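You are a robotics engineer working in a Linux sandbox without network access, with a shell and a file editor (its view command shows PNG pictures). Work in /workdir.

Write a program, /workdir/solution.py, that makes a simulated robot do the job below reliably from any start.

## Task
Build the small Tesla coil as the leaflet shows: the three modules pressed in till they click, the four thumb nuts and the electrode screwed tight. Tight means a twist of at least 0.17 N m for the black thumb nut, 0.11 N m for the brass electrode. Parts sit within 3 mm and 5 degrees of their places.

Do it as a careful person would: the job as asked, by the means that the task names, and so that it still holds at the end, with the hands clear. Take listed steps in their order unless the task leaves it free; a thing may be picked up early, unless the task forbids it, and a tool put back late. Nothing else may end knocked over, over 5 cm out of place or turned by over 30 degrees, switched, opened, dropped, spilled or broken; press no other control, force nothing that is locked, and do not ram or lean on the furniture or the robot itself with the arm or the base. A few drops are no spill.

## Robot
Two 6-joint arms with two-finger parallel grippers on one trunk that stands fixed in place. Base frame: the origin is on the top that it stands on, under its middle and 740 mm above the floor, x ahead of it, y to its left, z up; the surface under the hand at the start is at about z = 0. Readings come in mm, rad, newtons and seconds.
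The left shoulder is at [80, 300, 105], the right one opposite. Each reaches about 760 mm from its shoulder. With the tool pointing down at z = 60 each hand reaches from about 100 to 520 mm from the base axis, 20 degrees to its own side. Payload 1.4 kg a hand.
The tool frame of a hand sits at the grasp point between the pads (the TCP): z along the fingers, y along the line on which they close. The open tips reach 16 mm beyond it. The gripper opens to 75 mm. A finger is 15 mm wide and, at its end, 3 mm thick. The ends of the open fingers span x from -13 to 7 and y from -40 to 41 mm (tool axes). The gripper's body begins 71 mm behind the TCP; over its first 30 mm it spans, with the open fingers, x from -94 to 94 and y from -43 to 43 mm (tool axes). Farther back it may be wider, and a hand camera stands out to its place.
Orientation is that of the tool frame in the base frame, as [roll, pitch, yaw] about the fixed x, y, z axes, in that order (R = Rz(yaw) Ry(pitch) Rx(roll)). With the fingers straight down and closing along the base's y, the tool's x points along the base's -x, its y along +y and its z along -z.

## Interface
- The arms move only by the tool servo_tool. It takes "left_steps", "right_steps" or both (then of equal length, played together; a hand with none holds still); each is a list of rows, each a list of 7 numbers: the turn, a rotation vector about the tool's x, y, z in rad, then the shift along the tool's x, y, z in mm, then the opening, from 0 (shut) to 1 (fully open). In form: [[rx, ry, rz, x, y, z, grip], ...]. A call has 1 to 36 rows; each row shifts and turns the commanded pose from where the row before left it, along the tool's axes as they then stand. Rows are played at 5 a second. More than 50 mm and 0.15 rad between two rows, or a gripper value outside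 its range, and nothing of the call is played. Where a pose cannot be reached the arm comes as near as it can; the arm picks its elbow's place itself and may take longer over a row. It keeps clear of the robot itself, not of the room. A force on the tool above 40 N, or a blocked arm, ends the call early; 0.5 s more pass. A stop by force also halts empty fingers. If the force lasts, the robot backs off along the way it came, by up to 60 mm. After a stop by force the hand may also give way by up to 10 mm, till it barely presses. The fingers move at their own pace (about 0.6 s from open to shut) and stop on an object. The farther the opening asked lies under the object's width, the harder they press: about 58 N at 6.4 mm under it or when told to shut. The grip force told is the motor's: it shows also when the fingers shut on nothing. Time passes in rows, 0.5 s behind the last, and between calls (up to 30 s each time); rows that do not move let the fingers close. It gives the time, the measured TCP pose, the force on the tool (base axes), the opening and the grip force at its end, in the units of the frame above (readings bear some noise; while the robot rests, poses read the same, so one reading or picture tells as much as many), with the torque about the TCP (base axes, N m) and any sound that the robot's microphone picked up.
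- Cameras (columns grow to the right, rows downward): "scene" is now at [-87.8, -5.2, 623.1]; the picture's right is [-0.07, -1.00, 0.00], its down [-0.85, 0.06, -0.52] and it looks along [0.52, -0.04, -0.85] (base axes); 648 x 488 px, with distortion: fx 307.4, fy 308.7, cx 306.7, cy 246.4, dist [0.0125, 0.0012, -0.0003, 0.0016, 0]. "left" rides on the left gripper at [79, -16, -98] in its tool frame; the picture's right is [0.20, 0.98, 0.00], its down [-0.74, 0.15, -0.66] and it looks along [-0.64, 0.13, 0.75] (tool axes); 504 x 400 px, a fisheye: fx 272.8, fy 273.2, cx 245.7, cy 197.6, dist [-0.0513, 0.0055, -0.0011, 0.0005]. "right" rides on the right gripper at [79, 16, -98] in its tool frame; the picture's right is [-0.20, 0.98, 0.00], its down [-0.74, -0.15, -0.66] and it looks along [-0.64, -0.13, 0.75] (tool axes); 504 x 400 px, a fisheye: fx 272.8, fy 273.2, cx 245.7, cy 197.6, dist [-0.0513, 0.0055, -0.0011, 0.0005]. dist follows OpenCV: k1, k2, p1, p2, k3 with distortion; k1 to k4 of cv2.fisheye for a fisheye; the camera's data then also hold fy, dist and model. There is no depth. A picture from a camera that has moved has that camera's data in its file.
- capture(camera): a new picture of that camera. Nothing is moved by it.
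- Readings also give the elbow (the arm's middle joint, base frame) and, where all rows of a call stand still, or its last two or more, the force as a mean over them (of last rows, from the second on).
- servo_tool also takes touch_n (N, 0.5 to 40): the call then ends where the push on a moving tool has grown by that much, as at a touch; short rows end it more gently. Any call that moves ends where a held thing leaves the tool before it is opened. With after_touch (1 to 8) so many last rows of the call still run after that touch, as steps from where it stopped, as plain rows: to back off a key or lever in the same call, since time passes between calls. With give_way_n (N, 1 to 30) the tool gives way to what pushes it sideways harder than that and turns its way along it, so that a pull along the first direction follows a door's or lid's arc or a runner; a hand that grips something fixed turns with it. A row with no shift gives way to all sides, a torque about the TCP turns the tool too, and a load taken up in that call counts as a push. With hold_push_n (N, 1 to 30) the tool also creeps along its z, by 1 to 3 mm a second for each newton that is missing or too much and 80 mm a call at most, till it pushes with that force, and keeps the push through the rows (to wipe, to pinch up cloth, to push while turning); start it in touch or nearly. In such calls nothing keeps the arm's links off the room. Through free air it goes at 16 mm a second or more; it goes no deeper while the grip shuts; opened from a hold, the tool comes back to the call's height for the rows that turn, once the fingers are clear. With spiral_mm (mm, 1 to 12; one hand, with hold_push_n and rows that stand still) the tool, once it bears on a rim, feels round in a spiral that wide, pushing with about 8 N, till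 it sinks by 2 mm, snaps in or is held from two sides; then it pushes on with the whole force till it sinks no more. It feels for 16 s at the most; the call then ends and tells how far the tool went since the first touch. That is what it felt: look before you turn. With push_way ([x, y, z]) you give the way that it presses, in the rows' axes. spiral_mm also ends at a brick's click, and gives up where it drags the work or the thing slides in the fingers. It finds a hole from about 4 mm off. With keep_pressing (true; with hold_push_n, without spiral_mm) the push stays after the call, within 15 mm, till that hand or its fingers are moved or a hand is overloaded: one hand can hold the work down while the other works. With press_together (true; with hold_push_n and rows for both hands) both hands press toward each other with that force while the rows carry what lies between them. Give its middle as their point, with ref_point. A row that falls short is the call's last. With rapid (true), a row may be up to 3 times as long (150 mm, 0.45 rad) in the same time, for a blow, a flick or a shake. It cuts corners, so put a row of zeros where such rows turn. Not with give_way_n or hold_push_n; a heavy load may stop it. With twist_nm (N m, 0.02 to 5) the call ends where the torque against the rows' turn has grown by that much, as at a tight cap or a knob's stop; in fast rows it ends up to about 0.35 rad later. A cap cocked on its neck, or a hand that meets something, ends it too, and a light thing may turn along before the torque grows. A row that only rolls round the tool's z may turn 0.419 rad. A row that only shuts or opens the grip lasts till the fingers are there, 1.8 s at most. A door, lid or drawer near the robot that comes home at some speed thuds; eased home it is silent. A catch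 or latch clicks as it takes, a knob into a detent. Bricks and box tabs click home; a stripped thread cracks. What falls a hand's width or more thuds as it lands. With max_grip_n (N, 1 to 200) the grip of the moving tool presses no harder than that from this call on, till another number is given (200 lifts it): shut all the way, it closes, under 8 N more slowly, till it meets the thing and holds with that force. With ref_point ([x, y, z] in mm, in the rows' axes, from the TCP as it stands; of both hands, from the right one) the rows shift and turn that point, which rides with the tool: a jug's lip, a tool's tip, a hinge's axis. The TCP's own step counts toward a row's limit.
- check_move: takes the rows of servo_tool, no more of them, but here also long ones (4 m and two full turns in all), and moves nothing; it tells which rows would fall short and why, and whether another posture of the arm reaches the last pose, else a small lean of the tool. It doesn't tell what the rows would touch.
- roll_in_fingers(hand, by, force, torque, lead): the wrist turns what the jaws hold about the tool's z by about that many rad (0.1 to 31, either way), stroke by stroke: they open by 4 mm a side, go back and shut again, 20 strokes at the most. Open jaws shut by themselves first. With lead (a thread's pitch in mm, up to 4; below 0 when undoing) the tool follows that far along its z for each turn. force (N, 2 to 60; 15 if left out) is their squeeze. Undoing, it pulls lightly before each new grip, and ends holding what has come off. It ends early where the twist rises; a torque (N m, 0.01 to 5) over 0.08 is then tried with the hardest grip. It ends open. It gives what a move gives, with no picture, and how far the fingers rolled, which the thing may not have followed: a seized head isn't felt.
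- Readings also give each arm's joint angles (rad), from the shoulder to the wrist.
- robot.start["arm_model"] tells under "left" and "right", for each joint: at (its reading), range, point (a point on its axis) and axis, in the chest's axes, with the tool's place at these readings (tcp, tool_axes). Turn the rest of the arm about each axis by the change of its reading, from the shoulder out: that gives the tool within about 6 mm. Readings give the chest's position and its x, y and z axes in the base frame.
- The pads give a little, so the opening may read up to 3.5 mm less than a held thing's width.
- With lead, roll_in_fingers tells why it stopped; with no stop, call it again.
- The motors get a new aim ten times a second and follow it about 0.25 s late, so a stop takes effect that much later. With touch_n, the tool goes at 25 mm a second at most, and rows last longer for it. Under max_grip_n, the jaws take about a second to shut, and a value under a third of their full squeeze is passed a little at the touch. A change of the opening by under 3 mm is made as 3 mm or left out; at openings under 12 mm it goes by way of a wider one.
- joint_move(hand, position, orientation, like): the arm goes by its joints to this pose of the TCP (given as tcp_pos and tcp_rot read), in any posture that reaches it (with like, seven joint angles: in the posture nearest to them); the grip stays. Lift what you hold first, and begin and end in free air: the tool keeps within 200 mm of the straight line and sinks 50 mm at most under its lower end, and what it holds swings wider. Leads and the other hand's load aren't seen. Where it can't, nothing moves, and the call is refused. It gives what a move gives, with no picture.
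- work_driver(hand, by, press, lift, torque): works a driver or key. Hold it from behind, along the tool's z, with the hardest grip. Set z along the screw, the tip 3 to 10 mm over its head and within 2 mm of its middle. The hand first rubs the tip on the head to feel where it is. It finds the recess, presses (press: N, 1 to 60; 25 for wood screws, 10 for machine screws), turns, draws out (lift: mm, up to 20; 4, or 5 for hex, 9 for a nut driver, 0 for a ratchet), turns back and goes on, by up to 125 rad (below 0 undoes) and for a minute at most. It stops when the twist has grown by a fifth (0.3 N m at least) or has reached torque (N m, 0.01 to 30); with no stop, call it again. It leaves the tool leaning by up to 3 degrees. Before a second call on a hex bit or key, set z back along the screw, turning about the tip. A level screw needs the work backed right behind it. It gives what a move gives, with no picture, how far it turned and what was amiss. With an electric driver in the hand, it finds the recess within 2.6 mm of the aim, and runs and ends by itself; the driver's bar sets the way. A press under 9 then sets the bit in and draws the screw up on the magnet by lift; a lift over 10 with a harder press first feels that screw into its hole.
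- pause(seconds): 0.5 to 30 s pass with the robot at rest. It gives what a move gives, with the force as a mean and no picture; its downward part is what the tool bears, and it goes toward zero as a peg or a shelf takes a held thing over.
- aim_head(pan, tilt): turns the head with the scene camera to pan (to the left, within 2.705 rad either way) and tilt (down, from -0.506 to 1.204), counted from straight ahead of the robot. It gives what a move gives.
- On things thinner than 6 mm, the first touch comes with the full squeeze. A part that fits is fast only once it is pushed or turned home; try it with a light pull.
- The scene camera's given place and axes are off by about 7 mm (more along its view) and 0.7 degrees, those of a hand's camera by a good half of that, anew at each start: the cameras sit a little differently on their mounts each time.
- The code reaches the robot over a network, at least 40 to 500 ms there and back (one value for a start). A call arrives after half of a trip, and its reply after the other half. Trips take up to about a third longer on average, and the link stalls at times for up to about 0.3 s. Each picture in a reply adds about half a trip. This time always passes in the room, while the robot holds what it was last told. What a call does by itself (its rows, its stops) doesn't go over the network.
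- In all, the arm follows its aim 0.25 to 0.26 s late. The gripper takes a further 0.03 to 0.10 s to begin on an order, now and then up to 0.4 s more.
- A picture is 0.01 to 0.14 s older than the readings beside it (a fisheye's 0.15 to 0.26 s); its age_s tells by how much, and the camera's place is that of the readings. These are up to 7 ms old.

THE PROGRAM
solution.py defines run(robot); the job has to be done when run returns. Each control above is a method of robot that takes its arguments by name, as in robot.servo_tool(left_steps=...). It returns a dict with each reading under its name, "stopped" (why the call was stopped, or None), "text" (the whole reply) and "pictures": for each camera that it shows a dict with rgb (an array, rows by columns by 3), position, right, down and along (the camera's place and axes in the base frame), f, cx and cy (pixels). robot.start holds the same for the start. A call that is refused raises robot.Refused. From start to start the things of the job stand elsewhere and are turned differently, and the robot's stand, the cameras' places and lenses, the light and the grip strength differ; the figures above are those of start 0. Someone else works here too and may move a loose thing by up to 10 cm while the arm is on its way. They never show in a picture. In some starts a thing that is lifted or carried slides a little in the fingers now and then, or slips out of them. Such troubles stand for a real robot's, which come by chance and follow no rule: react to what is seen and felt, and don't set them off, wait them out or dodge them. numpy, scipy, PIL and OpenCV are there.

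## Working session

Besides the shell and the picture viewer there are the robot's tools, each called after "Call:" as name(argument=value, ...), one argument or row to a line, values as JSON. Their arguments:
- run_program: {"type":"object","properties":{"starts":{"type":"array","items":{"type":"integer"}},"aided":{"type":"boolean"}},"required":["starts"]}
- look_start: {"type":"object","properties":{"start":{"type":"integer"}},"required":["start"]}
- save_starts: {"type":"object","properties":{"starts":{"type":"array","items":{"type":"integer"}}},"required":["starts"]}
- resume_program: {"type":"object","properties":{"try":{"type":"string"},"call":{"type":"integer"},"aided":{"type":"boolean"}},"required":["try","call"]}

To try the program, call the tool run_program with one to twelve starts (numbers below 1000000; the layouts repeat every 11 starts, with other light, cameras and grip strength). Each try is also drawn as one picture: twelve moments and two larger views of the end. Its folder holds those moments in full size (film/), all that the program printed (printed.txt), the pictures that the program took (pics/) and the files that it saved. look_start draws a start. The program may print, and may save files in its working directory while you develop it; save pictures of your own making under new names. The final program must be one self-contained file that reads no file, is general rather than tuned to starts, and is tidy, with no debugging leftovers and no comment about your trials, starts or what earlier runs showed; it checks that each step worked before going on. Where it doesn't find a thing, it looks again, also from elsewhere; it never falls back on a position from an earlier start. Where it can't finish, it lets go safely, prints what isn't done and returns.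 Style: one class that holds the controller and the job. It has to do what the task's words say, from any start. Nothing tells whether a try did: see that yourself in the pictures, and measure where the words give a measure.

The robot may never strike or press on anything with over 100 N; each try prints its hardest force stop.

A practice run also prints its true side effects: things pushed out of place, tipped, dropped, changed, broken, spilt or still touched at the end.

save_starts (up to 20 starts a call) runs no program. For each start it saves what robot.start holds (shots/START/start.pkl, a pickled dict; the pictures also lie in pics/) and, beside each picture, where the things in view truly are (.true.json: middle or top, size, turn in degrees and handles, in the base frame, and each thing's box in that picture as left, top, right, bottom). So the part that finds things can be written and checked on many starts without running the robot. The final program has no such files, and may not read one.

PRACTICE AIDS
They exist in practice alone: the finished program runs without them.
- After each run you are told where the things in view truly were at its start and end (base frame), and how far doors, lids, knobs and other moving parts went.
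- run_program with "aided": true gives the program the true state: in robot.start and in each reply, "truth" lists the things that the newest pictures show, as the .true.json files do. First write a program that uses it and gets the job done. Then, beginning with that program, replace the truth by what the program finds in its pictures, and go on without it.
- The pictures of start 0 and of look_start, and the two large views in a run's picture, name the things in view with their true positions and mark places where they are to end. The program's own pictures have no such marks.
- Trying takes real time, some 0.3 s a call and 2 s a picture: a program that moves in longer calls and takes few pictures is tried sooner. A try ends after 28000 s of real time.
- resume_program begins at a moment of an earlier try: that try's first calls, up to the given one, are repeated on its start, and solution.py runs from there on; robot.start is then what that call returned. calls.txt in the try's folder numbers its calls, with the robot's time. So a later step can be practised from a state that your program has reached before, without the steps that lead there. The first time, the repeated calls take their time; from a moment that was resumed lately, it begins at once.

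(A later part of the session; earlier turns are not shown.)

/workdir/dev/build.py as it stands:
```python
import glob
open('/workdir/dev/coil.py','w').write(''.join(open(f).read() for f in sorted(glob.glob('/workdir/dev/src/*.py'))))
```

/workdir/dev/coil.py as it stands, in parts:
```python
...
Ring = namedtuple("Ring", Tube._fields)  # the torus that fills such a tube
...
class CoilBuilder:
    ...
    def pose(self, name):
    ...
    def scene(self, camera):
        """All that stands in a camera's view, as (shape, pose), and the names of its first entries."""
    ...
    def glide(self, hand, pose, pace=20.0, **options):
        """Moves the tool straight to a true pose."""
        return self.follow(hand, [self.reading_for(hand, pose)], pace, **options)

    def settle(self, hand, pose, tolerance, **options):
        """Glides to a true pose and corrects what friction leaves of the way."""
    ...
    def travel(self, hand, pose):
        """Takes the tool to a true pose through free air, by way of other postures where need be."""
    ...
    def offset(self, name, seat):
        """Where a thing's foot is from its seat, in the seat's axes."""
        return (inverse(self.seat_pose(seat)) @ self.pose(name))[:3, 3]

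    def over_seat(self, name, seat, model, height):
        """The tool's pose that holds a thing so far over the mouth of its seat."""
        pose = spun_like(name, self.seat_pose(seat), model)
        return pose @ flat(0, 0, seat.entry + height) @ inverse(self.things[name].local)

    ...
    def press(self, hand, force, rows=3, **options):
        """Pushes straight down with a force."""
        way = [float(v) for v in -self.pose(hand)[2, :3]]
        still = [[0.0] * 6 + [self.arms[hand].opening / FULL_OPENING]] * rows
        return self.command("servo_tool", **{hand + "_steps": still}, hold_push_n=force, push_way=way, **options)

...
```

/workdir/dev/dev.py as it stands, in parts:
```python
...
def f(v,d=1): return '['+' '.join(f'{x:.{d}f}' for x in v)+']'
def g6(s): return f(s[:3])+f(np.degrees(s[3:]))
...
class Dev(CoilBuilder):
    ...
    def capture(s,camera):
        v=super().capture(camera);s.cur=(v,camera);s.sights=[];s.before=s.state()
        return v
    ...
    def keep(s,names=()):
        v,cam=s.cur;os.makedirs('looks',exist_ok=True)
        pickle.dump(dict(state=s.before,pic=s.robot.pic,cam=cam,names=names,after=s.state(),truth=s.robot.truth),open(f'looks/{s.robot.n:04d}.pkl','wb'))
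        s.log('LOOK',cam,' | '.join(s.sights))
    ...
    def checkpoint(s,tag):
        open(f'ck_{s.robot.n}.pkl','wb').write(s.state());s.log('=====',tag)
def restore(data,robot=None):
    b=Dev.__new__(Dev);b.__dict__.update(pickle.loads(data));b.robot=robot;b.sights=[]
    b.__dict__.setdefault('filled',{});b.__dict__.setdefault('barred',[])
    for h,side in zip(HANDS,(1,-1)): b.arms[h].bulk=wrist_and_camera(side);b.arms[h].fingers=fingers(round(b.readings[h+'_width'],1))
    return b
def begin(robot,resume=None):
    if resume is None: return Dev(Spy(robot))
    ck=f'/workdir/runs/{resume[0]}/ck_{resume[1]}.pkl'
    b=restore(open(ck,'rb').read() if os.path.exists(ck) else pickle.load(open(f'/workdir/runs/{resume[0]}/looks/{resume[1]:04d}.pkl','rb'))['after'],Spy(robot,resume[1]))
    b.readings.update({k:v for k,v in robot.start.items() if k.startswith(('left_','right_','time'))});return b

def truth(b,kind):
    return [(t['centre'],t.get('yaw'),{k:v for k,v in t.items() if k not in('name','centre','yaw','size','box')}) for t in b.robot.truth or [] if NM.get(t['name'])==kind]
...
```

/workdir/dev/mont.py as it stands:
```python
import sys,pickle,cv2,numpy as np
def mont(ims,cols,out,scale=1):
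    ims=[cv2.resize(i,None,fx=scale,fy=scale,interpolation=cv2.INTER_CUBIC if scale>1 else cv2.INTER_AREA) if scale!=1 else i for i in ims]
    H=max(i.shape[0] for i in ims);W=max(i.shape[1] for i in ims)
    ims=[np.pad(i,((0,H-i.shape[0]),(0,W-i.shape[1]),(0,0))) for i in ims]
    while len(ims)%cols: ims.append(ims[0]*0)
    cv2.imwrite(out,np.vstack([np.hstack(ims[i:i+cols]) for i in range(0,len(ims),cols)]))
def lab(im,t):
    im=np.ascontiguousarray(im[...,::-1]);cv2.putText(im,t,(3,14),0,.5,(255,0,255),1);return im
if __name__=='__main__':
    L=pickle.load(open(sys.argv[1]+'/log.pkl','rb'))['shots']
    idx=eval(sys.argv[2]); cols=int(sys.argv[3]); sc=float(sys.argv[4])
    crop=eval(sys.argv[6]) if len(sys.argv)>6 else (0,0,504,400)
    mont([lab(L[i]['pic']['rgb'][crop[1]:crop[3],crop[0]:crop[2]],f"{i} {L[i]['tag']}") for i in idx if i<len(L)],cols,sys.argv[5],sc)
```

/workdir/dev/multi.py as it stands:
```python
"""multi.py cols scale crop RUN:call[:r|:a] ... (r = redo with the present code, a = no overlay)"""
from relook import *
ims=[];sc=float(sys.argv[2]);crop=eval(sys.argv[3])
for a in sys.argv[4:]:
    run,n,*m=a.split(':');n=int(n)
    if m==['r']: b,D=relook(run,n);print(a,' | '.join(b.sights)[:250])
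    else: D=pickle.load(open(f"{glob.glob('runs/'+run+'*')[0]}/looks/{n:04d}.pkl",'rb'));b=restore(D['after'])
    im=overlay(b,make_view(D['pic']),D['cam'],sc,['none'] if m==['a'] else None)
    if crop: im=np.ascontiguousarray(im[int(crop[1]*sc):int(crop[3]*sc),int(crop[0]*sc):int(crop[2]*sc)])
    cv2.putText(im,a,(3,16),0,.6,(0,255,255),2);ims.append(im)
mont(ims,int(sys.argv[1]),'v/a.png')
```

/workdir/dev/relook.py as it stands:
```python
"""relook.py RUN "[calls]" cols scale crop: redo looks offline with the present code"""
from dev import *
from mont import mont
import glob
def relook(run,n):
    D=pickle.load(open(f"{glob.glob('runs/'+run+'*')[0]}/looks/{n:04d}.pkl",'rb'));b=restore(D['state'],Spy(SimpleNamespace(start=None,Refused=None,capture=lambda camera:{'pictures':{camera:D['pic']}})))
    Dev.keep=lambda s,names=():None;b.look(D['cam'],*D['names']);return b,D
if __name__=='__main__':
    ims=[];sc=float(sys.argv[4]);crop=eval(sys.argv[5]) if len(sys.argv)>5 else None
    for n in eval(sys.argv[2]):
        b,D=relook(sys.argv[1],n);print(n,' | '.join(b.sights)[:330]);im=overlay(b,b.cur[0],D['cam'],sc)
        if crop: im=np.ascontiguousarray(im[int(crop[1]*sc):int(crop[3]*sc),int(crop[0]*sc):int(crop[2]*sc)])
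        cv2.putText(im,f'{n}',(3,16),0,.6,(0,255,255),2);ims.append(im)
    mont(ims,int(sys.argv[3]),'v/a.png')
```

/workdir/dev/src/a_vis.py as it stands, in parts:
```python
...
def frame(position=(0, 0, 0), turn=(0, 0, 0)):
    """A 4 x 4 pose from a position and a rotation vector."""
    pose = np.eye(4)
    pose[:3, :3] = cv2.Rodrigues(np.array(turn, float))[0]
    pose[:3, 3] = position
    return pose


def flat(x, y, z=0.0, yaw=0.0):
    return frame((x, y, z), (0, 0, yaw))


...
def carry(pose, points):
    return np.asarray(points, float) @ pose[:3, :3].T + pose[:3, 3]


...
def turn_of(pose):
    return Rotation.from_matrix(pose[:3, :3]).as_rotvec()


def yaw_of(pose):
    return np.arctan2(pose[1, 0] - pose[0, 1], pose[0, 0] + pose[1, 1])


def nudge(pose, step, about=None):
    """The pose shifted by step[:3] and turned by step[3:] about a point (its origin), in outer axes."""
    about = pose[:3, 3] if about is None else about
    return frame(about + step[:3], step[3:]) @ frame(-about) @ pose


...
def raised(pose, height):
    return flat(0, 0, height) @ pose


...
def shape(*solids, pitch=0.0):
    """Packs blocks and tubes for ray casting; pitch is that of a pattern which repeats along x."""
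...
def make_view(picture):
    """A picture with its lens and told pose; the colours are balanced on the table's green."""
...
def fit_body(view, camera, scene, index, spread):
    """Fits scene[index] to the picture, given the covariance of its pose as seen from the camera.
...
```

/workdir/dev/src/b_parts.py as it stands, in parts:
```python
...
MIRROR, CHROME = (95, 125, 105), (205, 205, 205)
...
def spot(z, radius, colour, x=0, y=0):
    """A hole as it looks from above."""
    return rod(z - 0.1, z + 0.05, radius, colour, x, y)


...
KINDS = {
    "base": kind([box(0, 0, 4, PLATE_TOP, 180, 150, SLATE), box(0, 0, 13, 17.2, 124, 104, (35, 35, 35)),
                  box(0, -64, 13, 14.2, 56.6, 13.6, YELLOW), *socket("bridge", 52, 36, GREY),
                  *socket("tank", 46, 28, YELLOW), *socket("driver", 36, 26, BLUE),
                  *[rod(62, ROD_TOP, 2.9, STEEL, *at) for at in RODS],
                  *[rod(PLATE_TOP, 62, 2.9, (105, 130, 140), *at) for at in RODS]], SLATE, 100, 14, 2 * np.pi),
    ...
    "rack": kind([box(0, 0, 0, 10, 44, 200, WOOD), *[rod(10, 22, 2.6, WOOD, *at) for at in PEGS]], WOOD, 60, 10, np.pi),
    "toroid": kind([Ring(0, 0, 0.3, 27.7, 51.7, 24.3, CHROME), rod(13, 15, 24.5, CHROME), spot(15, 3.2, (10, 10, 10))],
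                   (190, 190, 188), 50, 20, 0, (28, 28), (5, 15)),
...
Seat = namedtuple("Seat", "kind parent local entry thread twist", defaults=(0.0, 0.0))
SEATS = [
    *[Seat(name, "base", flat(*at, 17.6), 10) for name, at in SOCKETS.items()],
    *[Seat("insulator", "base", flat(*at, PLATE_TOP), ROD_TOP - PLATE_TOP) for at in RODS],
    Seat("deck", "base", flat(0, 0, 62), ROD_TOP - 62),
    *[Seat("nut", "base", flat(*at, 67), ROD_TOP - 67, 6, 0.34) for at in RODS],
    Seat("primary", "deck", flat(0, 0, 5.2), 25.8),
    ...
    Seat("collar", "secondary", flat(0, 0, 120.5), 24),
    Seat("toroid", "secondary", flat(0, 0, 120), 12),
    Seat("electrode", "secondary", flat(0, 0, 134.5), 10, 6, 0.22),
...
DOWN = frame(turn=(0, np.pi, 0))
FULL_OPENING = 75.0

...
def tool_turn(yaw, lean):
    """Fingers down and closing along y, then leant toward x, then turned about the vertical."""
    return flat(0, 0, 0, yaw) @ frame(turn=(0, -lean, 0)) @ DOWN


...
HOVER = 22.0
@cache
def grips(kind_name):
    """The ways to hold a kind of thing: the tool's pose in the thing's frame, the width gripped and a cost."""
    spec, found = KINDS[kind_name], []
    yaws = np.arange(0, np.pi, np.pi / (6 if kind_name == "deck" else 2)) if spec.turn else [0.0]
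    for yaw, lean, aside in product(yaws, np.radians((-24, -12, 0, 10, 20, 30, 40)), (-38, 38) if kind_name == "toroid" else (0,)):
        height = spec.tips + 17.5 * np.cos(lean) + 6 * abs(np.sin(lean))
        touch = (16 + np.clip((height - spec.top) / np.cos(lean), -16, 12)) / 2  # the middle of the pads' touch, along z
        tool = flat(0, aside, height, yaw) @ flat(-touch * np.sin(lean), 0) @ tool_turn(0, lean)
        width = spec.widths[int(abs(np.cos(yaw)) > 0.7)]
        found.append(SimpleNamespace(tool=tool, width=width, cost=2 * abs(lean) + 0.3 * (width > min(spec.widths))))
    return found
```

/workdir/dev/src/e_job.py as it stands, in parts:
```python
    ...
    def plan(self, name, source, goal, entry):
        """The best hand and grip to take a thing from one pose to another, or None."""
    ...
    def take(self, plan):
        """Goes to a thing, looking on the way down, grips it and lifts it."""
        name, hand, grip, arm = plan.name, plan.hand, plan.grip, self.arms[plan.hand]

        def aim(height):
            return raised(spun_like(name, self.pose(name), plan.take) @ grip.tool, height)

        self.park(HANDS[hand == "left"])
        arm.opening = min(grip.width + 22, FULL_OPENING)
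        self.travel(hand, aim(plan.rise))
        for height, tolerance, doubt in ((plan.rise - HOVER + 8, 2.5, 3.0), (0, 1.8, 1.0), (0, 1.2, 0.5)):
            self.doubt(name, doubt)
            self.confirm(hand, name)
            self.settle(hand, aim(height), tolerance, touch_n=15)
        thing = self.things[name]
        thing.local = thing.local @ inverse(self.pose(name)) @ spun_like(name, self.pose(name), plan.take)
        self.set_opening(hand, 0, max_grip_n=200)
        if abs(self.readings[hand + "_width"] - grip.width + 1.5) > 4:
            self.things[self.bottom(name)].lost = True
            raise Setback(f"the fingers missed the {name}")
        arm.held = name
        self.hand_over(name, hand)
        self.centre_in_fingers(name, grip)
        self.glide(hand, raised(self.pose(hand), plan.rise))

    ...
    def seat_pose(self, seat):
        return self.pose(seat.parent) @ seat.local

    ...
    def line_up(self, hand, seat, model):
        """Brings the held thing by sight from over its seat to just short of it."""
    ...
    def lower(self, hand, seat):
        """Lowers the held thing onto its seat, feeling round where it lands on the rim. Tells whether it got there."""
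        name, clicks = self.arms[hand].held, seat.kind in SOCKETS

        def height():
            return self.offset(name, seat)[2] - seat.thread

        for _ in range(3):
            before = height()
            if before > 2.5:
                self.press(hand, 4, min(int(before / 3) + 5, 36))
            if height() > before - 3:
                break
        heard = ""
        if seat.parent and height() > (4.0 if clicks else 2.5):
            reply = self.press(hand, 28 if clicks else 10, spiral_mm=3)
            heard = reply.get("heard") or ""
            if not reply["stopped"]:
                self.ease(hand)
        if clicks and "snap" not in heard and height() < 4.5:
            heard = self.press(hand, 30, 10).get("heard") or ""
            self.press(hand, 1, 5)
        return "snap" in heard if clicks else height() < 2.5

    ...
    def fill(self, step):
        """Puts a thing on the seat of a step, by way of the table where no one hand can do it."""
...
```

```bash
cd /workdir; python3 - <<'E'
p='dev/src/b_parts.py';s=open(p).read()
s=s.replace("Ring(0, 0, 0.3, 27.7, 51.7, 24.3, CHROME)","Ring(0, 0, 0.4, 27.6, 51, 23.8, CHROME)").replace('Seat("toroid", "secondary", flat(0, 0, 120), 12)','Seat("toroid", "secondary", flat(0, 0, 119.5), 12)')
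a=s.index('@cache\ndef grips')
s=s[:a]+'''# A grip: the tool's pose in the thing's frame, the width gripped, the opening with which to come, and a cost.
Grip = namedtuple("Grip", "tool width opening cost")


def ring_grips():
    """Grips across the toroid's tube, tilted so that the outer finger gets under it and the inner clears the plate."""
    for side, tilt, lean in product((-1, 1), np.radians((20, 26)), np.radians((-10, 0, 10, 20, 30))):
        turn = frame(turn=(side * tilt, 0, 0)) @ tool_turn(0, lean)
        overlap = min((14 * abs(turn[2, 1]) - 6 * abs(turn[2, 0]) - 1.2) / -turn[2, 2], 4)
        yield Grip(flat(0, -38 * side, 14) @ turn @ flat(0, 0, overlap - FINGER_LENGTH), 28, 41, 4 / overlap + abs(lean))


@cache
def grips(kind_name):
    """The ways to hold a kind of thing."""
    if kind_name == "toroid":
        return list(ring_grips())
    spec, found = KINDS[kind_name], []
    yaws = np.arange(0, np.pi, np.pi / (6 if kind_name == "deck" else 2)) if spec.turn else [0.0]
    for yaw, lean in product(yaws, np.radians((-24, -12, 0, 10, 20, 30, 40))):
        height = spec.tips + FINGER_LENGTH * np.cos(lean) + 6 * abs(np.sin(lean))
        touch = (16 + np.clip((height - spec.top) / np.cos(lean), -16, 12)) / 2  # the middle of the pads' touch, along z
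        width = spec.widths[int(abs(np.cos(yaw)) > 0.7)]
        found.append(Grip(flat(0, 0, height, yaw) @ flat(-touch * np.sin(lean), 0) @ tool_turn(0, lean), width,
                          min(width + 22, FULL_OPENING), 2 * abs(lean) + 0.3 * (width > min(spec.widths))))
    return found
'''
s=s.replace("FULL_OPENING = 75.0","FULL_OPENING, FINGER_LENGTH = 75.0, 17.5")
open(p,'w').write(s)
p='dev/src/e_job.py';s=open(p).read()
s=s.replace("arm.opening = min(grip.width + 22, FULL_OPENING)","arm.opening = grip.opening")
open(p,'w').write(s)
E
python3 dev/build.py; cat > solution.py <<'E'
import sys; sys.path.insert(0,'/workdir/dev')
from dev import *
def run(robot):
    b=begin(robot,('020_start1',209))
    for step in range(15,17):
        b.fill(step); b.checkpoint(f'{step} {truth(b,SEATS[step].kind)}')
E
python3 - <<'E'
import sys;sys.path.insert(0,'/workdir/dev')
from dev import *
b=restore(open('/workdir/runs/020_start1/ck_209.pkl','rb').read(),SimpleNamespace(n=0));Dev.log=lambda s,*a:print(*a)
b.plan('toroid',b.pose('toroid'),b.seat_pose(SEATS[15]),12)
b.plan('electrode',b.pose('electrode'),b.seat_pose(SEATS[16]),12)
E
```

```text
PLAN toroid ('right', '2.5', 'lean', 28, 'w', 28, '[-15 4 115 31 -6 64]', '[12 -37 98 90 -7 61]') 1.3s
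PLAN electrode ('right', '1.7', 'lean', 30, 'w', 18, '[-32 10 105 33 -3 -1]', '[32 -24 85 86 -1 2]') 0.4s
```

Call:
resume_program(
  try="020_start1",
  call=209,
  aided=true,
)

```text
start 1: the program crashed; ended at 556 s after 52 calls; force stops 0; side effects: coil toroid is still touched; picture: runs/021_start1/film.png
truly, at the start (base frame, mm): coil base middle [253.0, -181.0, 41.0], turned -91.0 degrees; white insulator middle [257.0, 40.0, 34.0], turned -85.0 degrees; white insulator middle [307.0, 44.0, 34.0], turned -85.0 degrees; white insulator middle [357.0, 49.0, 34.0], turned -85.0 degrees; white insulator middle [407.0, 54.0, 34.0], turned -85.0 degrees; brown deck plate middle [260.0, -390.0, 16.0], turned -90.0 degrees; red primary coil middle [304.0, -563.0, 17.0], turned -62.0 degrees; slim secondary coil middle [420.0, -213.0, 72.0], turned -111.0 degrees; brass collar middle [139.0, -490.0, 6.0], turned -106.0 degrees; small toroid middle [465.0, -326.0, 14.0], turned -53.0 degrees; finned bridge module middle [101.0, -78.0, 17.0], turned -71.0 degrees; yellow tank capacitor middle [260.0, -41.0, 17.0], turned -108.0 degrees; blue driver module middle [312.0, -24.0, 13.0], turned -78.0 degrees; black thumb nut middle [376.0, 184.0, 7.0], turned 172.0 degrees; black thumb nut middle [374.0, 111.0, 7.0], turned -162.0 degrees; black thumb nut middle [331.0, 161.0, 7.0], turned -175.0 degrees
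truly, at the end (base frame, mm): coil base middle [253.0, -181.0, 41.0], turned -91.0 degrees; white insulator middle [192.0, -254.0, 38.0], turned -120.0 degrees; white insulator middle [197.0, -105.0, 38.0], turned -73.0 degrees; brown deck plate middle [254.0, -180.0, 78.0], turned -91.0 degrees; red primary coil middle [254.0, -180.0, 84.0], turned 12.0 degrees; slim secondary coil middle [253.0, -180.0, 145.0], turned -96.0 degrees; small toroid middle [252.0, -183.0, 228.0], turned -22.0 degrees; black thumb nut middle [376.0, 184.0, 7.0], turned 172.0 degrees; black thumb nut middle [374.0, 111.0, 7.0], turned -162.0 degrees; black thumb nut middle [331.0, 161.0, 7.0], turned -175.0 degrees; black thumb nut middle [160.0, 73.0, 7.0], turned -147.0 degrees; brass electrode middle [396.0, -493.0, 22.0], turned 155.0 degrees; insulator rack middle [332.0, 47.0, 11.0], turned -85.0 degrees; coil leaflet middle [575.0, 10.0, 133.0], turned -90.0 degrees
Traceback (most recent call last):
  File "solution.py", line 6, in run
    b.fill(step); b.checkpoint(f'{step} {truth(b,SEATS[step].kind)}')
    ~~~~~~^^^^^^
  File "/workdir/dev/coil.py", line 1412, in fill
    self.carry_out(plan, place)
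    ~~~~~~~~~~~~~~^^^^^^^^^^^^^
  File "/workdir/dev/coil.py", line 1398, in carry_out
    raise Setback(f"the {plan.name} does not go in")
coil.Setback: the toroid does not go in
```

```bash
cd /workdir; cut -c1-230 runs/021_start1/log.txt | head -42; python3 - <<'E'
import sys;sys.path.insert(0,'/workdir/dev')
from dev import *
import glob
for p in sorted(glob.glob('/workdir/runs/021_start1/looks/*.pkl'))[:10]:
    D=pickle.load(open(p,'rb'));b=restore(D['after'],SimpleNamespace(truth=D['truth']))
    print(p[-8:],truth(b,'toroid'),f(carry(b.pose('toroid'),(0,0,14))),f(np.degrees(turn_of(b.pose('toroid')@flat(0,0,0,-yaw_of(b.pose('toroid')))))),truth(b,'secondary')[:1] and truth(b,'secondary')[0][0],f(carry(b.pose('secondary'),(0,0,72))))
E
```

```text
#209 t422 PLAN toroid ('right', '2.5', 'lean', 28, 'w', 28, '[-15 4 115 31 -6 64]', '[12 -37 98 90 -7 61]') 1.3s
#210 t431 servo r 32  d [167.1 -163.7 -172.8][38.6 18.3 -110.2] miss [-2.3 -0.8 -0.3] F [-4 1 -1] M [-0.01 -0.06 -0.02] w 40.6 g 0.1 
#211 t431 LOOK right rig m0.77 n167 s0.5 [0.0 0.0 -0.0][-0.0 0.0 0.0] | tor m0.53 n103 s1.1 [-2.3 1.1 -0.5][-0.0 0.0 -0.0] | bas m0.36 n17 s1.0 [0.8 -0.1 -0.3][-0.0 -0.0 -0.0]
#212 t433 servo r 1 {'touch_n': 15} d [-0.5 1.3 -13.9][0.0 0.5 0.3] miss [-0.5 -0.8 0.6] F [-1 -0 1] M [0.00 0.05 0.00] w 40.6 g 0.1 
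#213 t433 LOOK right rig m0.78 n168 s0.6 [0.0 0.0 -0.0][-0.0 0.0 0.0] | tor m0.52 n112 s1.1 [0.2 1.0 -0.3][-0.0 0.0 -0.0] | bas m0.29 n17 s0.3 [0.1 0.0 -0.0][-0.0 -0.0 0.0]
#214 t436 servo r 3 {'touch_n': 15} d [1.0 0.8 -31.2][-0.0 -0.5 0.1] miss [0.2 -1.3 0.4] F [0 -0 3] M [0.01 0.05 -0.01] w 40.6 g 0.1 
#215 t436 LOOK right rig m0.71 n167 s0.5 [0.0 0.0 -0.0][-0.0 -0.0 0.0] | tor m0.53 n126 s1.9 [-0.0 0.5 -0.8][-0.1 0.0 -0.0]
#216 t437 servo r 1 {'touch_n': 15} d [-0.2 1.3 -0.9][-0.0 -0.0 0.1] miss [0.1 -0.5 0.1] F [-3 -2 5] M [0.02 0.17 0.05] w 40.9 g 0.1 
#217 t438 servo r 1 {'max_grip_n': 200} d [1.6 0.7 0.5][0.3 -0.3 -0.5] miss [1.6 0.7 0.5] F [-0 0 3] M [-0.05 0.07 -0.06] w 27.9 g 52.5 
#218 t439 servo r 3  d [-2.2 1.4 41.5][-0.0 0.5 0.1] miss [-1.9 1.9 -3.5] F [1 -1 -2] M [0.00 -0.03 0.04] w 27.9 g 52.4 
#219 t444 servo r 16  d [-199.7 125.6 184.8][-0.7 0.4 30.3] miss [-0.6 -1.0 1.5] F [0 -1 1] M [0.03 0.01 0.08] w 27.9 g 52.0 
#220 t444 LOOK right sec m0.51 n58 s2.2 [-1.9 1.7 -0.4][-0.0 0.0 0.0] | tor m0.35 n120 s1.8 [-0.9 -0.8 -0.5][-0.1 0.2 0.0] | dec m0.72 n117 s1.6 [0.8 0.0 0.0][0.0 -0.1 0.3] | bas m0.58 n47 s0.6 [0.2 -0.1 -0.1] | pri m0.59 n93 s0.9
#221 t446 servo r 2  d [-1.1 2.4 -16.1][0.1 0.1 0.1] miss [-0.8 -1.2 -1.1] F [1 -0 1] M [-0.05 0.06 0.01] w 27.9 g 51.9 
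#222 t446 LOOK right sec m0.40 n33 s0.2 [0.0 0.1 0.0][-0.0 -0.0 -0.0] | tor m0.47 n129 s0.6 [-0.0 -0.1 -0.0][-0.1 0.0 -0.0] | dec m0.70 n136 s1.7 [0.8 0.2 0.1][0.0 -0.0 0.1] | bas m0.59 n52 s0.3 [0.1 -0.0 -0.1] | pri m0.56 n92 s0.
#223 t447 servo r 1  d [0.9 2.2 -3.3][0.4 -0.1 -0.3] miss [-0.5 0.8 0.3] F [1 -1 2] M [-0.04 0.09 -0.03] w 27.9 g 51.9 
#224 t447 LOOK right sec m0.38 n32 s0.3 [-0.0 -0.1 0.0][0.0 -0.0 0.0] | tor m0.48 n128 s0.5 [-0.1 -0.0 0.0][-0.1 0.0 -0.0] | dec m0.74 n139 s0.5 [-0.1 0.1 -0.1][0.0 0.0 0.0] | bas m0.57 n52 s0.4 [-0.1 -0.0 -0.0] | pri m0.57 n90 s0
#225 t448 servo r 1  d [0.6 -1.6 -0.5][-0.1 -0.1 -0.3] miss [0.1 -0.7 -0.1] F [1 1 2] M [0.00 0.06 -0.02] w 27.9 g 51.8 
#226 t451 servo r 9 {'hold_push_n': 4} d [4.9 4.0 -12.7][0.9 -1.4 0.1] miss [4.9 4.0 -12.7] F [-0 -2 5] M [-0.02 -0.04 -0.01] w 27.9 g 51.7 
#227 t453 servo r 5 {'hold_push_n': 4} d [0.5 -0.2 -0.4][0.1 -0.2 -0.0] miss [0.5 -0.2 -0.4] F [0 -0 5] M [0.01 -0.01 0.01] w 27.9 g 51.8 
#228 t470 servo r 3 {'hold_push_n': 10, 'spiral_mm': 3} d [1.8 -3.2 -3.8][2.9 -2.8 -0.1] miss [1.8 -3.2 -3.8] F [-2 -2 6] M [0.16 -0.24 0.04] w 27.9 g 52.5 {' since the first touch': [1.1, -1.4, -2.6]}
#229 t471 servo r 3 {'touch_n': 0.5} d [1.2 2.1 1.7][0.7 -0.7 0.2] miss [1.2 2.1 4.7] F [-0 0 -2] M [0.04 -0.05 0.04] w 27.9 g 51.9 {'stopped': 'stopped in row 2 (right hand): the force on the tool changed by as much as was asked;
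#229 t471 LOWER toroid [-0.2 -1.0 14.9] -> [11.6 -1.2 3.2] tilt [1.8 -6.5 -0.0] False
#230 t472 servo r 2  d [-10.6 -4.2 24.8][-5.5 5.9 0.3] miss [-2.2 -2.0 -2.4] F [-0 -2 -4] M [0.03 -0.04 0.08] w 27.9 g 52.1 
#231 t472 LOOK right sec m0.45 n34 s0.2 [-0.0 -0.2 -0.0][-0.0 0.0 -0.0] | tor m0.47 n129 s0.3 [0.0 -0.0 0.1][-0.2 -0.1 -0.1] | dec m0.71 n139 s1.1 [0.6 0.2 -0.1][0.0 -0.0 -0.1] | bas m0.60 n51 s0.8 [-0.3 -0.1 0.0] | pri m0.57 n90 
#232 t474 servo r 1  d [1.7 0.6 -4.8][0.6 -0.4 -0.4] miss [-0.9 -1.1 -0.3] F [0 1 2] M [-0.04 0.08 -0.01] w 27.9 g 51.8 
#233 t474 LOOK right sec m0.42 n32 s0.1 [0.0 0.0 0.0][0.0 -0.0 0.0] | tor m0.48 n129 s0.2 [0.0 -0.0 0.0][0.0 0.1 0.0] | dec m0.72 n146 s1.3 [0.5 0.1 -0.0][0.0 -0.0 -0.1] | bas m0.60 n52 s0.4 [-0.1 -0.1 -0.0] | pri m0.58 n91 s0.4 [
#234 t475 servo r 1  d [1.6 0.7 -4.5][0.8 0.0 0.2] miss [0.3 -0.5 0.2] F [0 1 1] M [-0.09 0.11 -0.02] w 27.9 g 52.5 
#235 t475 LOOK right sec m0.36 n33 s0.6 [-0.1 -0.2 0.0][0.0 -0.0 0.0] | tor m0.52 n129 s0.5 [-0.1 0.1 -0.0][-0.1 -0.0 -0.0] | dec m0.75 n148 s0.6 [0.1 -0.2 -0.1][-0.0 0.0 -0.1] | bas m0.58 n53 s0.8 [-0.1 -0.2 -0.0] | pri m0.58 n92
#236 t478 servo r 10 {'hold_push_n': 4} d [5.5 4.5 -12.3][1.0 -1.7 0.0] miss [5.5 4.5 -12.3] F [0 0 5] M [0.01 -0.02 -0.05] w 27.9 g 52.0 
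#237 t480 servo r 6 {'hold_push_n': 4} d [0.1 0.1 -0.1][0.0 0.0 0.1] miss [0.1 0.1 -0.1] F [0 -0 5] M [-0.02 -0.06 -0.01] w 27.9 g 52.0 
#238 t497 servo r 3 {'hold_push_n': 10, 'spiral_mm': 3} d [0.9 -3.6 -5.3][2.8 -3.1 -0.1] miss [0.9 -3.6 -5.3] F [-0 -2 10] M [0.15 -0.20 0.03] w 27.9 g 52.0 {' since the first touch': [0.5, -2.6, -3.2]}
#239 t498 servo r 3 {'touch_n': 0.5} d [1.5 2.7 2.0][0.9 -0.6 0.4] miss [1.5 2.7 5.0] F [-2 -1 -1] M [0.04 -0.03 0.03] w 27.9 g 52.0 {'stopped': 'stopped in row 2 (right hand): the force on the tool changed by as much as was asked
#239 t498 LOWER toroid [0.2 0.1 15.1] -> [12.3 0.9 3.2] tilt [2.1 -6.7 -0.0] False
#240 t500 servo r 3  d [-10.0 -6.3 24.0][-5.9 6.1 -0.2] miss [-1.8 -2.5 -3.4] F [0 -1 -3] M [0.02 -0.02 0.03] w 27.9 g 51.7 
#241 t500 LOOK right sec m0.47 n34 s0.3 [0.0 0.3 0.0][0.0 -0.0 0.0] | tor m0.47 n131 s1.0 [0.1 -0.0 0.5][0.1 -0.0 0.0] | dec m0.73 n131 s1.1 [0.1 0.4 -0.1][0.0 -0.0 0.2] | bas m0.62 n51 s0.8 [-0.3 -0.1 0.1] | pri m0.59 n91 s0.7 [0
#242 t501 servo r 1  d [-0.3 3.4 -3.5][0.4 -0.9 -0.4] miss [-1.9 0.3 0.4] F [-0 -1 1] M [-0.04 0.10 0.04] w 27.9 g 52.0 
#243 t501 LOOK right sec m0.40 n31 s0.1 [0.0 -0.0 -0.0][0.0 0.0 0.0] | tor m0.46 n133 s0.5 [-0.0 0.1 0.1][0.1 0.0 0.0] | dec m0.72 n144 s0.9 [0.3 0.1 -0.0][0.0 -0.0 -0.1] | bas m0.61 n52 s0.6 [-0.2 -0.1 0.0] | pri m0.57 n90 s0.5 [
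#244 t503 servo r 1  d [3.0 -2.1 -5.8][0.5 -0.1 0.1] miss [1.0 -1.9 -0.4] F [1 2 2] M [-0.04 0.07 -0.05] w 27.9 g 51.5 
#245 t504 servo r 1  d [-1.0 2.3 0.6][0.1 -0.0 0.4] miss [-0.0 0.4 0.2] F [1 -1 -1] M [0.00 0.04 -0.01] w 27.9 g 52.1 
#246 t504 LOOK right sec m0.39 n33 s0.5 [-0.1 -0.2 0.0][0.0 -0.0 0.0] | tor m0.48 n132 s0.3 [-0.1 0.1 0.0][0.0 -0.0 0.0] | dec m0.74 n139 s1.1 [0.2 0.3 -0.1][0.0 -0.0 -0.0] | bas m0.63 n64 s1.0 [-0.3 -0.1 -0.0] | pri m0.58 n91 s0.
#247 t507 servo r 10 {'hold_push_n': 4} d [5.6 3.9 -12.3][0.8 -1.7 0.1] miss [5.6 3.9 -12.3] F [-0 -1 5] M [0.00 -0.05 0.02] w 27.9 g 52.2 
#248 t509 servo r 6 {'hold_push_n': 4} d [0.4 0.4 -0.9][0.2 -0.0 0.0] miss [0.4 0.4 -0.9] F [-1 -1 5] M [-0.01 -0.02 -0.03] w 27.9 g 51.9 
0211.pkl [([465.0, -326.0, 14.0], -53.0, {'tilt': 0, 'foot_top_z': [0.0, 28.0]})] [450.5 -329.6 13.9] [0.0 0.0 -0.0] [253.0, -180.0, 145.0] [244.0 -182.0 144.3]
0213.pkl [([465.0, -326.0, 14.0], -53.0, {'tilt': 0, 'foot_top_z': [0.0, 28.0]})] [450.7 -328.6 13.9] [0.0 0.0 0.0] [253.0, -180.0, 145.0] [244.0 -182.0 144.3]
0215.pkl [([465.0, -326.0, 14.0], -53.0, {'tilt': 0, 'foot_top_z': [0.0, 28.0]})] [450.8 -328.2 13.9] [0.0 0.0 -0.0] [253.0, -180.0, 145.0] [244.0 -182.0 144.3]
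0220.pkl [([254.0, -183.0, 237.0], -22.0, {'tilt': 1, 'foot_top_z': [222.0, 252.0]})] [243.2 -183.8 240.7] [-0.5 0.3 -0.0] [253.0, -180.0, 145.0] [242.9 -180.7 144.3]
0222.pkl [([252.0, -181.0, 221.0], -22.0, {'tilt': 1, 'foot_top_z': [206.0, 236.0]})] [241.9 -181.7 224.2] [-0.5 0.4 -0.0] [253.0, -180.0, 145.0] [243.3 -180.6 144.3]
0224.pkl [([254.0, -179.0, 218.0], -23.0, {'tilt': 1, 'foot_top_z': [204.0, 233.0]})] [243.0 -179.6 221.2] [-0.2 0.2 -0.0] [253.0, -180.0, 145.0] [243.2 -180.6 144.3]
0231.pkl [([252.0, -182.0, 227.0], -22.0, {'tilt': 2, 'foot_top_z': [211.0, 243.0]})] [240.9 -182.5 229.7] [-1.3 0.8 0.0] [253.0, -180.0, 145.0] [243.6 -180.7 144.3]
0233.pkl [([253.0, -181.0, 223.0], -22.0, {'tilt': 1, 'foot_top_z': [207.0, 238.0]})] [242.9 -181.9 225.3] [-0.7 0.5 0.0] [253.0, -180.0, 145.0] [243.9 -180.7 144.3]
0235.pkl [([255.0, -180.0, 218.0], -22.0, {'tilt': 1, 'foot_top_z': [204.0, 233.0]})] [244.3 -180.6 221.0] [0.0 0.5 -0.0] [253.0, -180.0, 145.0] [243.9 -180.9 144.3]
0241.pkl [([252.0, -183.0, 226.0], -22.0, {'tilt': 1, 'foot_top_z': [211.0, 242.0]})] [242.0 -183.5 229.1] [-1.1 1.1 -0.0] [253.0, -180.0, 145.0] [243.8 -180.5 144.4]
```

```bash
cd /workdir; cat > solution.py <<'E'
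import sys; sys.path.insert(0,'/workdir/dev')
from dev import *
def run(robot):
    b=begin(robot,('021_start1',224));h='right';seat=SEATS[15]
    def t(tag):
        b.capture(h);b.keep()
        print(tag,'est',f(b.offset('toroid',seat)),'F',f(b.readings['right_force']),[(x[0],x[2]['tilt']) for k in('toroid','secondary','deck') for x in truth(b,k)])
    t('start')
    b.settle(h,b.over_seat('toroid',seat,b.pose('toroid'),3),.9);t('settled')
    for k in range(5):
        b.glide(h,raised(b.pose(h),-3),3);t('glide')
    for k in range(2):
        b.press(h,4,5);t('press')
E
```

```text
(no output)
```

Call:
resume_program(
  try="021_start1",
  call=224,
  aided=true,
)

```text
start 1: the program ran to its end; ended at 459 s after 17 calls; force stops 0; side effects: coil toroid is still touched; picture: runs/022_start1/film.png
truly, at the start (base frame, mm): coil base middle [253.0, -181.0, 41.0], turned -91.0 degrees; white insulator middle [257.0, 40.0, 34.0], turned -85.0 degrees; white insulator middle [307.0, 44.0, 34.0], turned -85.0 degrees; white insulator middle [357.0, 49.0, 34.0], turned -85.0 degrees; white insulator middle [407.0, 54.0, 34.0], turned -85.0 degrees; brown deck plate middle [260.0, -390.0, 16.0], turned -90.0 degrees; red primary coil middle [304.0, -563.0, 17.0], turned -62.0 degrees; slim secondary coil middle [420.0, -213.0, 72.0], turned -111.0 degrees; brass collar middle [139.0, -490.0, 6.0], turned -106.0 degrees; small toroid middle [465.0, -326.0, 14.0], turned -53.0 degrees; finned bridge module middle [101.0, -78.0, 17.0], turned -71.0 degrees; yellow tank capacitor middle [260.0, -41.0, 17.0], turned -108.0 degrees; blue driver module middle [312.0, -24.0, 13.0], turned -78.0 degrees; black thumb nut middle [376.0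, 184.0, 7.0], turned 172.0 degrees; black thumb nut middle [374.0, 111.0, 7.0], turned -162.0 degrees; black thumb nut middle [331.0, 161.0, 7.0], turned -175.0 degrees
truly, at the end (base frame, mm): coil base middle [253.0, -181.0, 41.0], turned -91.0 degrees; white insulator middle [192.0, -254.0, 38.0], turned -120.0 degrees; white insulator middle [196.0, -105.0, 38.0], turned -73.0 degrees; brown deck plate middle [253.0, -180.0, 78.0], turned -91.0 degrees; red primary coil middle [253.0, -180.0, 84.0], turned 13.0 degrees; slim secondary coil middle [256.0, -178.0, 146.0], turned -96.0 degrees; small toroid middle [259.0, -176.0, 208.0], turned -22.0 degrees; black thumb nut middle [376.0, 184.0, 7.0], turned 172.0 degrees; black thumb nut middle [374.0, 111.0, 7.0], turned -162.0 degrees; black thumb nut middle [331.0, 161.0, 7.0], turned -175.0 degrees; black thumb nut middle [160.0, 73.0, 7.0], turned -147.0 degrees; brass electrode middle [396.0, -493.0, 22.0], turned 155.0 degrees; insulator rack middle [332.0, 47.0, 11.0], turned -85.0 degrees; coil leaflet middle [575.0, 10.0, 133.0], turned -90.0 degrees
start est [-0.0 0.9 15.4] F [1.1 -1.0 1.3] [([254.0, -179.0, 218.0], 1), ([253.0, -180.0, 145.0], 0), ([253.0, -180.0, 78.0], 0)]
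settled est [-0.1 -0.9 15.1] F [0.1 0.9 0.5] [([254.0, -180.0, 218.0], 1), ([253.0, -180.0, 145.0], 0), ([253.0, -180.0, 78.0], 0)]
glide est [0.0 -0.4 11.2] F [0.5 -0.6 2.3] [([254.0, -180.0, 214.0], 1), ([253.0, -180.0, 145.0], 0), ([253.0, -180.0, 78.0], 0)]
glide est [-0.5 -0.7 8.2] F [0.6 0.8 1.5] [([254.0, -180.0, 211.0], 1), ([253.0, -180.0, 145.0], 0), ([253.0, -180.0, 78.0], 0)]
glide est [-0.2 0.2 5.1] F [0.7 -0.1 0.3] [([254.0, -180.0, 208.0], 1), ([253.0, -180.0, 145.0], 0), ([253.0, -180.0, 78.0], 0)]
glide est [1.8 -0.1 3.5] F [0.3 -1.2 1.3] [([256.0, -179.0, 207.0], 1), ([254.0, -180.0, 146.0], 1), ([253.0, -180.0, 78.0], 0)]
glide est [4.4 0.1 3.7] F [0.3 -1.3 4.3] [([258.0, -177.0, 207.0], 1), ([255.0, -178.0, 146.0], 2), ([253.0, -180.0, 78.0], 0)]
press est [6.4 0.0 2.6] F [-0.6 -0.5 5.4] [([259.0, -176.0, 208.0], 2), ([256.0, -178.0, 146.0], 3), ([253.0, -180.0, 78.0], 0)]
press est [7.1 0.1 2.2] F [-0.7 -1.2 5.5] [([259.0, -176.0, 208.0], 2), ([256.0, -178.0, 146.0], 3), ([253.0, -180.0, 78.0], 0)]
```

```bash
cd /workdir; cat > dev/ttor.py <<'E'
from relook import *
import itertools
L=['021_start1/looks/0220','021_start1/looks/0222','021_start1/looks/0224','021_start1/looks/0231','022_start1/looks/0229','022_start1/looks/0233']
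L=[l for l in L if os.path.exists(f'runs/{l}.pkl')]
for R,r,pl in [(37.4,13.6,15),(38,14,15),(37,14,15),(37,13,15)]:
    KINDS['toroid'].body=shape(Ring(0,0,14-r,14+r,R+r,R-r,CHROME),rod(13,pl,R-r+.2,CHROME),spot(pl,3.2,(10,10,10)))
    print(R,r)
    for l in L:
        D=pickle.load(open(f'runs/{l}.pkl','rb'));b=restore(D['after'],SimpleNamespace(truth=D['truth']));v=make_view(D['pic'])
        sc,nn=b.scene('right');P={}
        for n in('toroid','deck'):
            i=nn.index(n);t=fit_body(v,b.pose('right camera'),sc,i,np.diag(np.square([3,3,3,.02,.02,.02*(n=='deck')])));P[n]=(nudge(sc[i][1],t.step),t)
        rel=carry(P['toroid'][0],(0,0,14))-carry(P['deck'][0],(0,0,15.5));tr=np.array(truth(b,'toroid')[0][0])-(253.3,-180.2,77.5)
        print('  ',l[-4:],'err',f(rel-tr),'tor',g6(P['toroid'][1].step),f"{P['toroid'][1].match:.2f}",'deck',g6(P['deck'][1].step))
E
python3 dev/ttor.py;python3 dev/multi.py 3 1.5 "(40,0,460,330)" 021:213 021:215 021:220 021:224:a 021:224
```

```text
37.4 13.6
   0220 err [-1.3 0.3 3.6] tor [-0.5 0.0 0.1][-0.7 0.1 0.0] 0.40 deck [0.4 -0.0 0.0][0.1 0.2 0.0]
   0222 err [-0.4 -0.2 2.9] tor [-0.1 -0.2 -0.1][-0.4 -0.0 0.0] 0.49 deck [0.2 0.1 0.0][-0.1 0.1 0.0]
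   0224 err [-1.4 -0.0 3.2] tor [-0.2 -0.0 0.0][-0.4 0.1 0.0] 0.50 deck [0.1 0.2 -0.1][-0.1 0.3 -0.1]
   0231 err [-1.8 0.2 2.6] tor [-0.1 0.0 0.0][-0.3 0.0 0.0] 0.49 deck [0.3 0.2 0.0][-0.1 0.3 -0.1]
   0229 err [-0.9 -0.2 2.9] tor [0.1 -0.3 -0.2][-0.3 -0.1 0.0] 0.50 deck [0.6 0.1 -0.3][0.2 0.1 -0.1]
   0233 err [-1.0 0.1 2.8] tor [0.0 -0.2 -0.2][-0.5 -0.2 0.0] 0.53 deck [0.1 0.3 -0.2][0.1 0.2 -0.0]
38 14
   0220 err [0.9 -0.2 1.8] tor [1.6 -0.5 -1.7][-0.6 0.3 0.0] 0.39 deck [0.4 -0.0 0.0][0.1 0.2 0.1]
   0222 err [1.5 -0.6 1.3] tor [1.8 -0.5 -1.8][-0.2 0.3 0.0] 0.49 deck [0.2 0.1 0.0][-0.1 0.1 0.0]
   0224 err [0.7 -0.5 1.4] tor [1.8 -0.5 -1.7][-0.3 0.3 0.0] 0.50 deck [0.1 0.1 -0.1][-0.1 0.3 -0.1]
   0231 err [0.3 -0.3 0.8] tor [2.0 -0.4 -1.8][-0.1 0.3 0.0] 0.49 deck [0.2 0.2 0.1][-0.1 0.3 -0.1]
   0229 err [1.1 -0.6 1.3] tor [2.0 -0.6 -1.9][-0.2 0.3 0.0] 0.50 deck [0.6 0.1 -0.3][0.2 0.1 -0.1]
   0233 err [0.9 -0.2 1.2] tor [1.8 -0.5 -1.8][-0.5 0.2 0.0] 0.53 deck [0.1 0.3 -0.2][0.1 0.2 -0.0]
37 14
   0220 err [-0.8 0.0 3.4] tor [-0.1 -0.2 -0.2][-0.3 0.2 0.0] 0.38 deck [0.4 -0.0 0.0][0.1 0.2 0.0]
   0222 err [0.1 -0.6 2.4] tor [0.5 -0.5 -0.6][-0.1 -0.2 0.0] 0.47 deck [0.2 0.1 0.0][-0.1 0.1 0.0]
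   0224 err [-1.0 -0.3 2.9] tor [0.1 -0.2 -0.3][-0.2 0.0 0.0] 0.49 deck [0.1 0.2 -0.1][-0.1 0.3 -0.1]
   0231 err [-1.3 -0.2 2.1] tor [0.5 -0.3 -0.4][0.1 -0.1 0.0] 0.48 deck [0.3 0.2 0.0][-0.1 0.3 -0.1]
   0229 err [-0.5 -0.4 2.6] tor [0.5 -0.5 -0.6][-0.1 -0.1 0.0] 0.49 deck [0.6 0.1 -0.3][0.2 0.1 -0.1]
   0233 err [-0.6 -0.2 2.3] tor [0.4 -0.4 -0.6][-0.3 -0.2 0.0] 0.51 deck [0.1 0.3 -0.2][0.1 0.2 -0.0]
37 13
   0220 err [-3.2 0.9 5.2] tor [-2.5 0.5 2.0][-0.5 -0.2 0.0] 0.37 deck [0.1 -0.1 0.3][0.4 0.4 -0.0]
   0222 err [-2.2 0.1 4.5] tor [-1.7 0.1 1.4][-0.5 -0.7 0.0] 0.46 deck [0.2 0.1 0.0][-0.1 0.0 0.0]
   0224 err [-3.1 0.2 4.7] tor [-1.8 0.2 1.5][-0.4 -0.6 0.0] 0.47 deck [0.1 0.2 -0.1][-0.1 0.3 -0.1]
   0231 err [-3.5 0.3 4.0] tor [-1.6 0.2 1.5][-0.3 -0.7 0.0] 0.47 deck [0.2 0.2 0.0][-0.1 0.3 -0.1]
   0229 err [-2.6 0.0 4.4] tor [-1.5 -0.1 1.3][-0.4 -0.7 0.0] 0.48 deck [0.6 0.1 -0.3][0.2 0.1 -0.1]
   0233 err [-2.7 0.3 4.2] tor [-1.6 -0.1 1.3][-0.6 -0.8 0.0] 0.51 deck [0.1 0.3 -0.2][0.1 0.2 -0.0]
```

View /workdir/v/a.png

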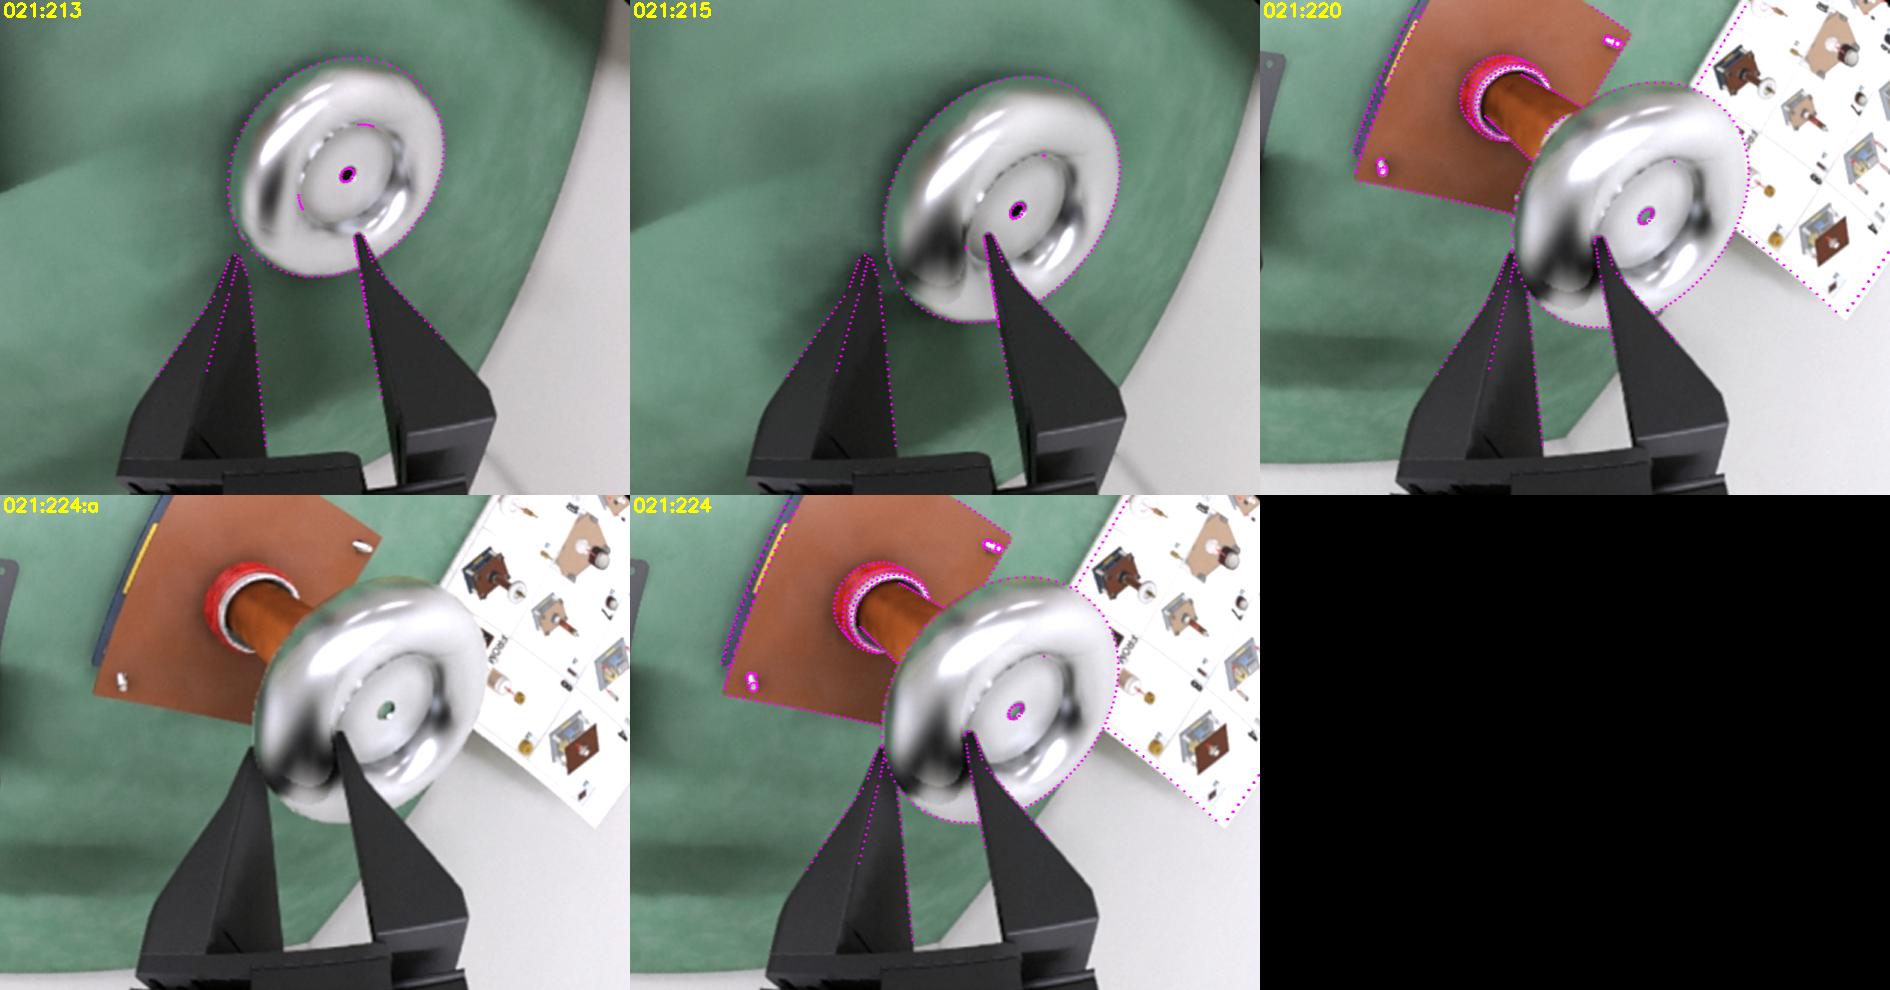

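```bash
cd /workdir; python3 - <<'E'
p='dev/src/b_parts.py';s=open(p).read()
s=s.replace("Ring(0, 0, 0.4, 27.6, 51, 23.8, CHROME)","Ring(0, 0, 0, 28, 52, 24, CHROME)")
open(p,'w').write(s)
p='dev/src/e_job.py';s=open(p).read()
s=s.replace('''        for _ in range(3):
            before = height()
            if before > 2.5:
                self.press(hand, 4, min(int(before / 3) + 5, 36))
            if height() > before - 3:
                break
        heard = ""
        if seat.parent and height() > (4.0 if clicks else 2.5):''','''        for _ in range(3):
            before = height()
            self.press(hand, 3, min(int(before / 3) + 4, 36))
            if height() > before - 3 or height() < 3.5:
                break
        heard = ""
        if seat.parent and height() > 4:''').replace('if clicks else height() < 2.5','if clicks else height() < 4')
open(p,'w').write(s)
E
python3 dev/build.py; cat > solution.py <<'E'
import sys; sys.path.insert(0,'/workdir/dev')
from dev import *
def run(robot):
    b=begin(robot,('020_start1',209));h='right'
    b.fill(15); b.checkpoint(f'{truth(b,"toroid")}')
    seat=SEATS[16];plan=b.plan('electrode',b.pose('electrode'),b.seat_pose(seat),seat.entry)
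    def t(tag):
        b.capture(h);b.keep()
        print(b.robot.n,tag,'est',f(b.offset('electrode',seat)),'F',f(b.readings['right_force']),[(x[0],x[1],x[2]['tilt']) for k in('electrode','toroid','secondary') for x in truth(b,k)],truth(b,'electrode')[0][2])
    b.take(plan);b.travel(h,b.over_seat('electrode',seat,plan.put,HOVER));b.line_up(h,seat,plan.put);t('lined')
    b.press(h,3,6);t('press')
    b.press(h,3,6);t('press')
    b.press(h,10,spiral_mm=2);t('spiral')
E
```

```text
(no output)
```

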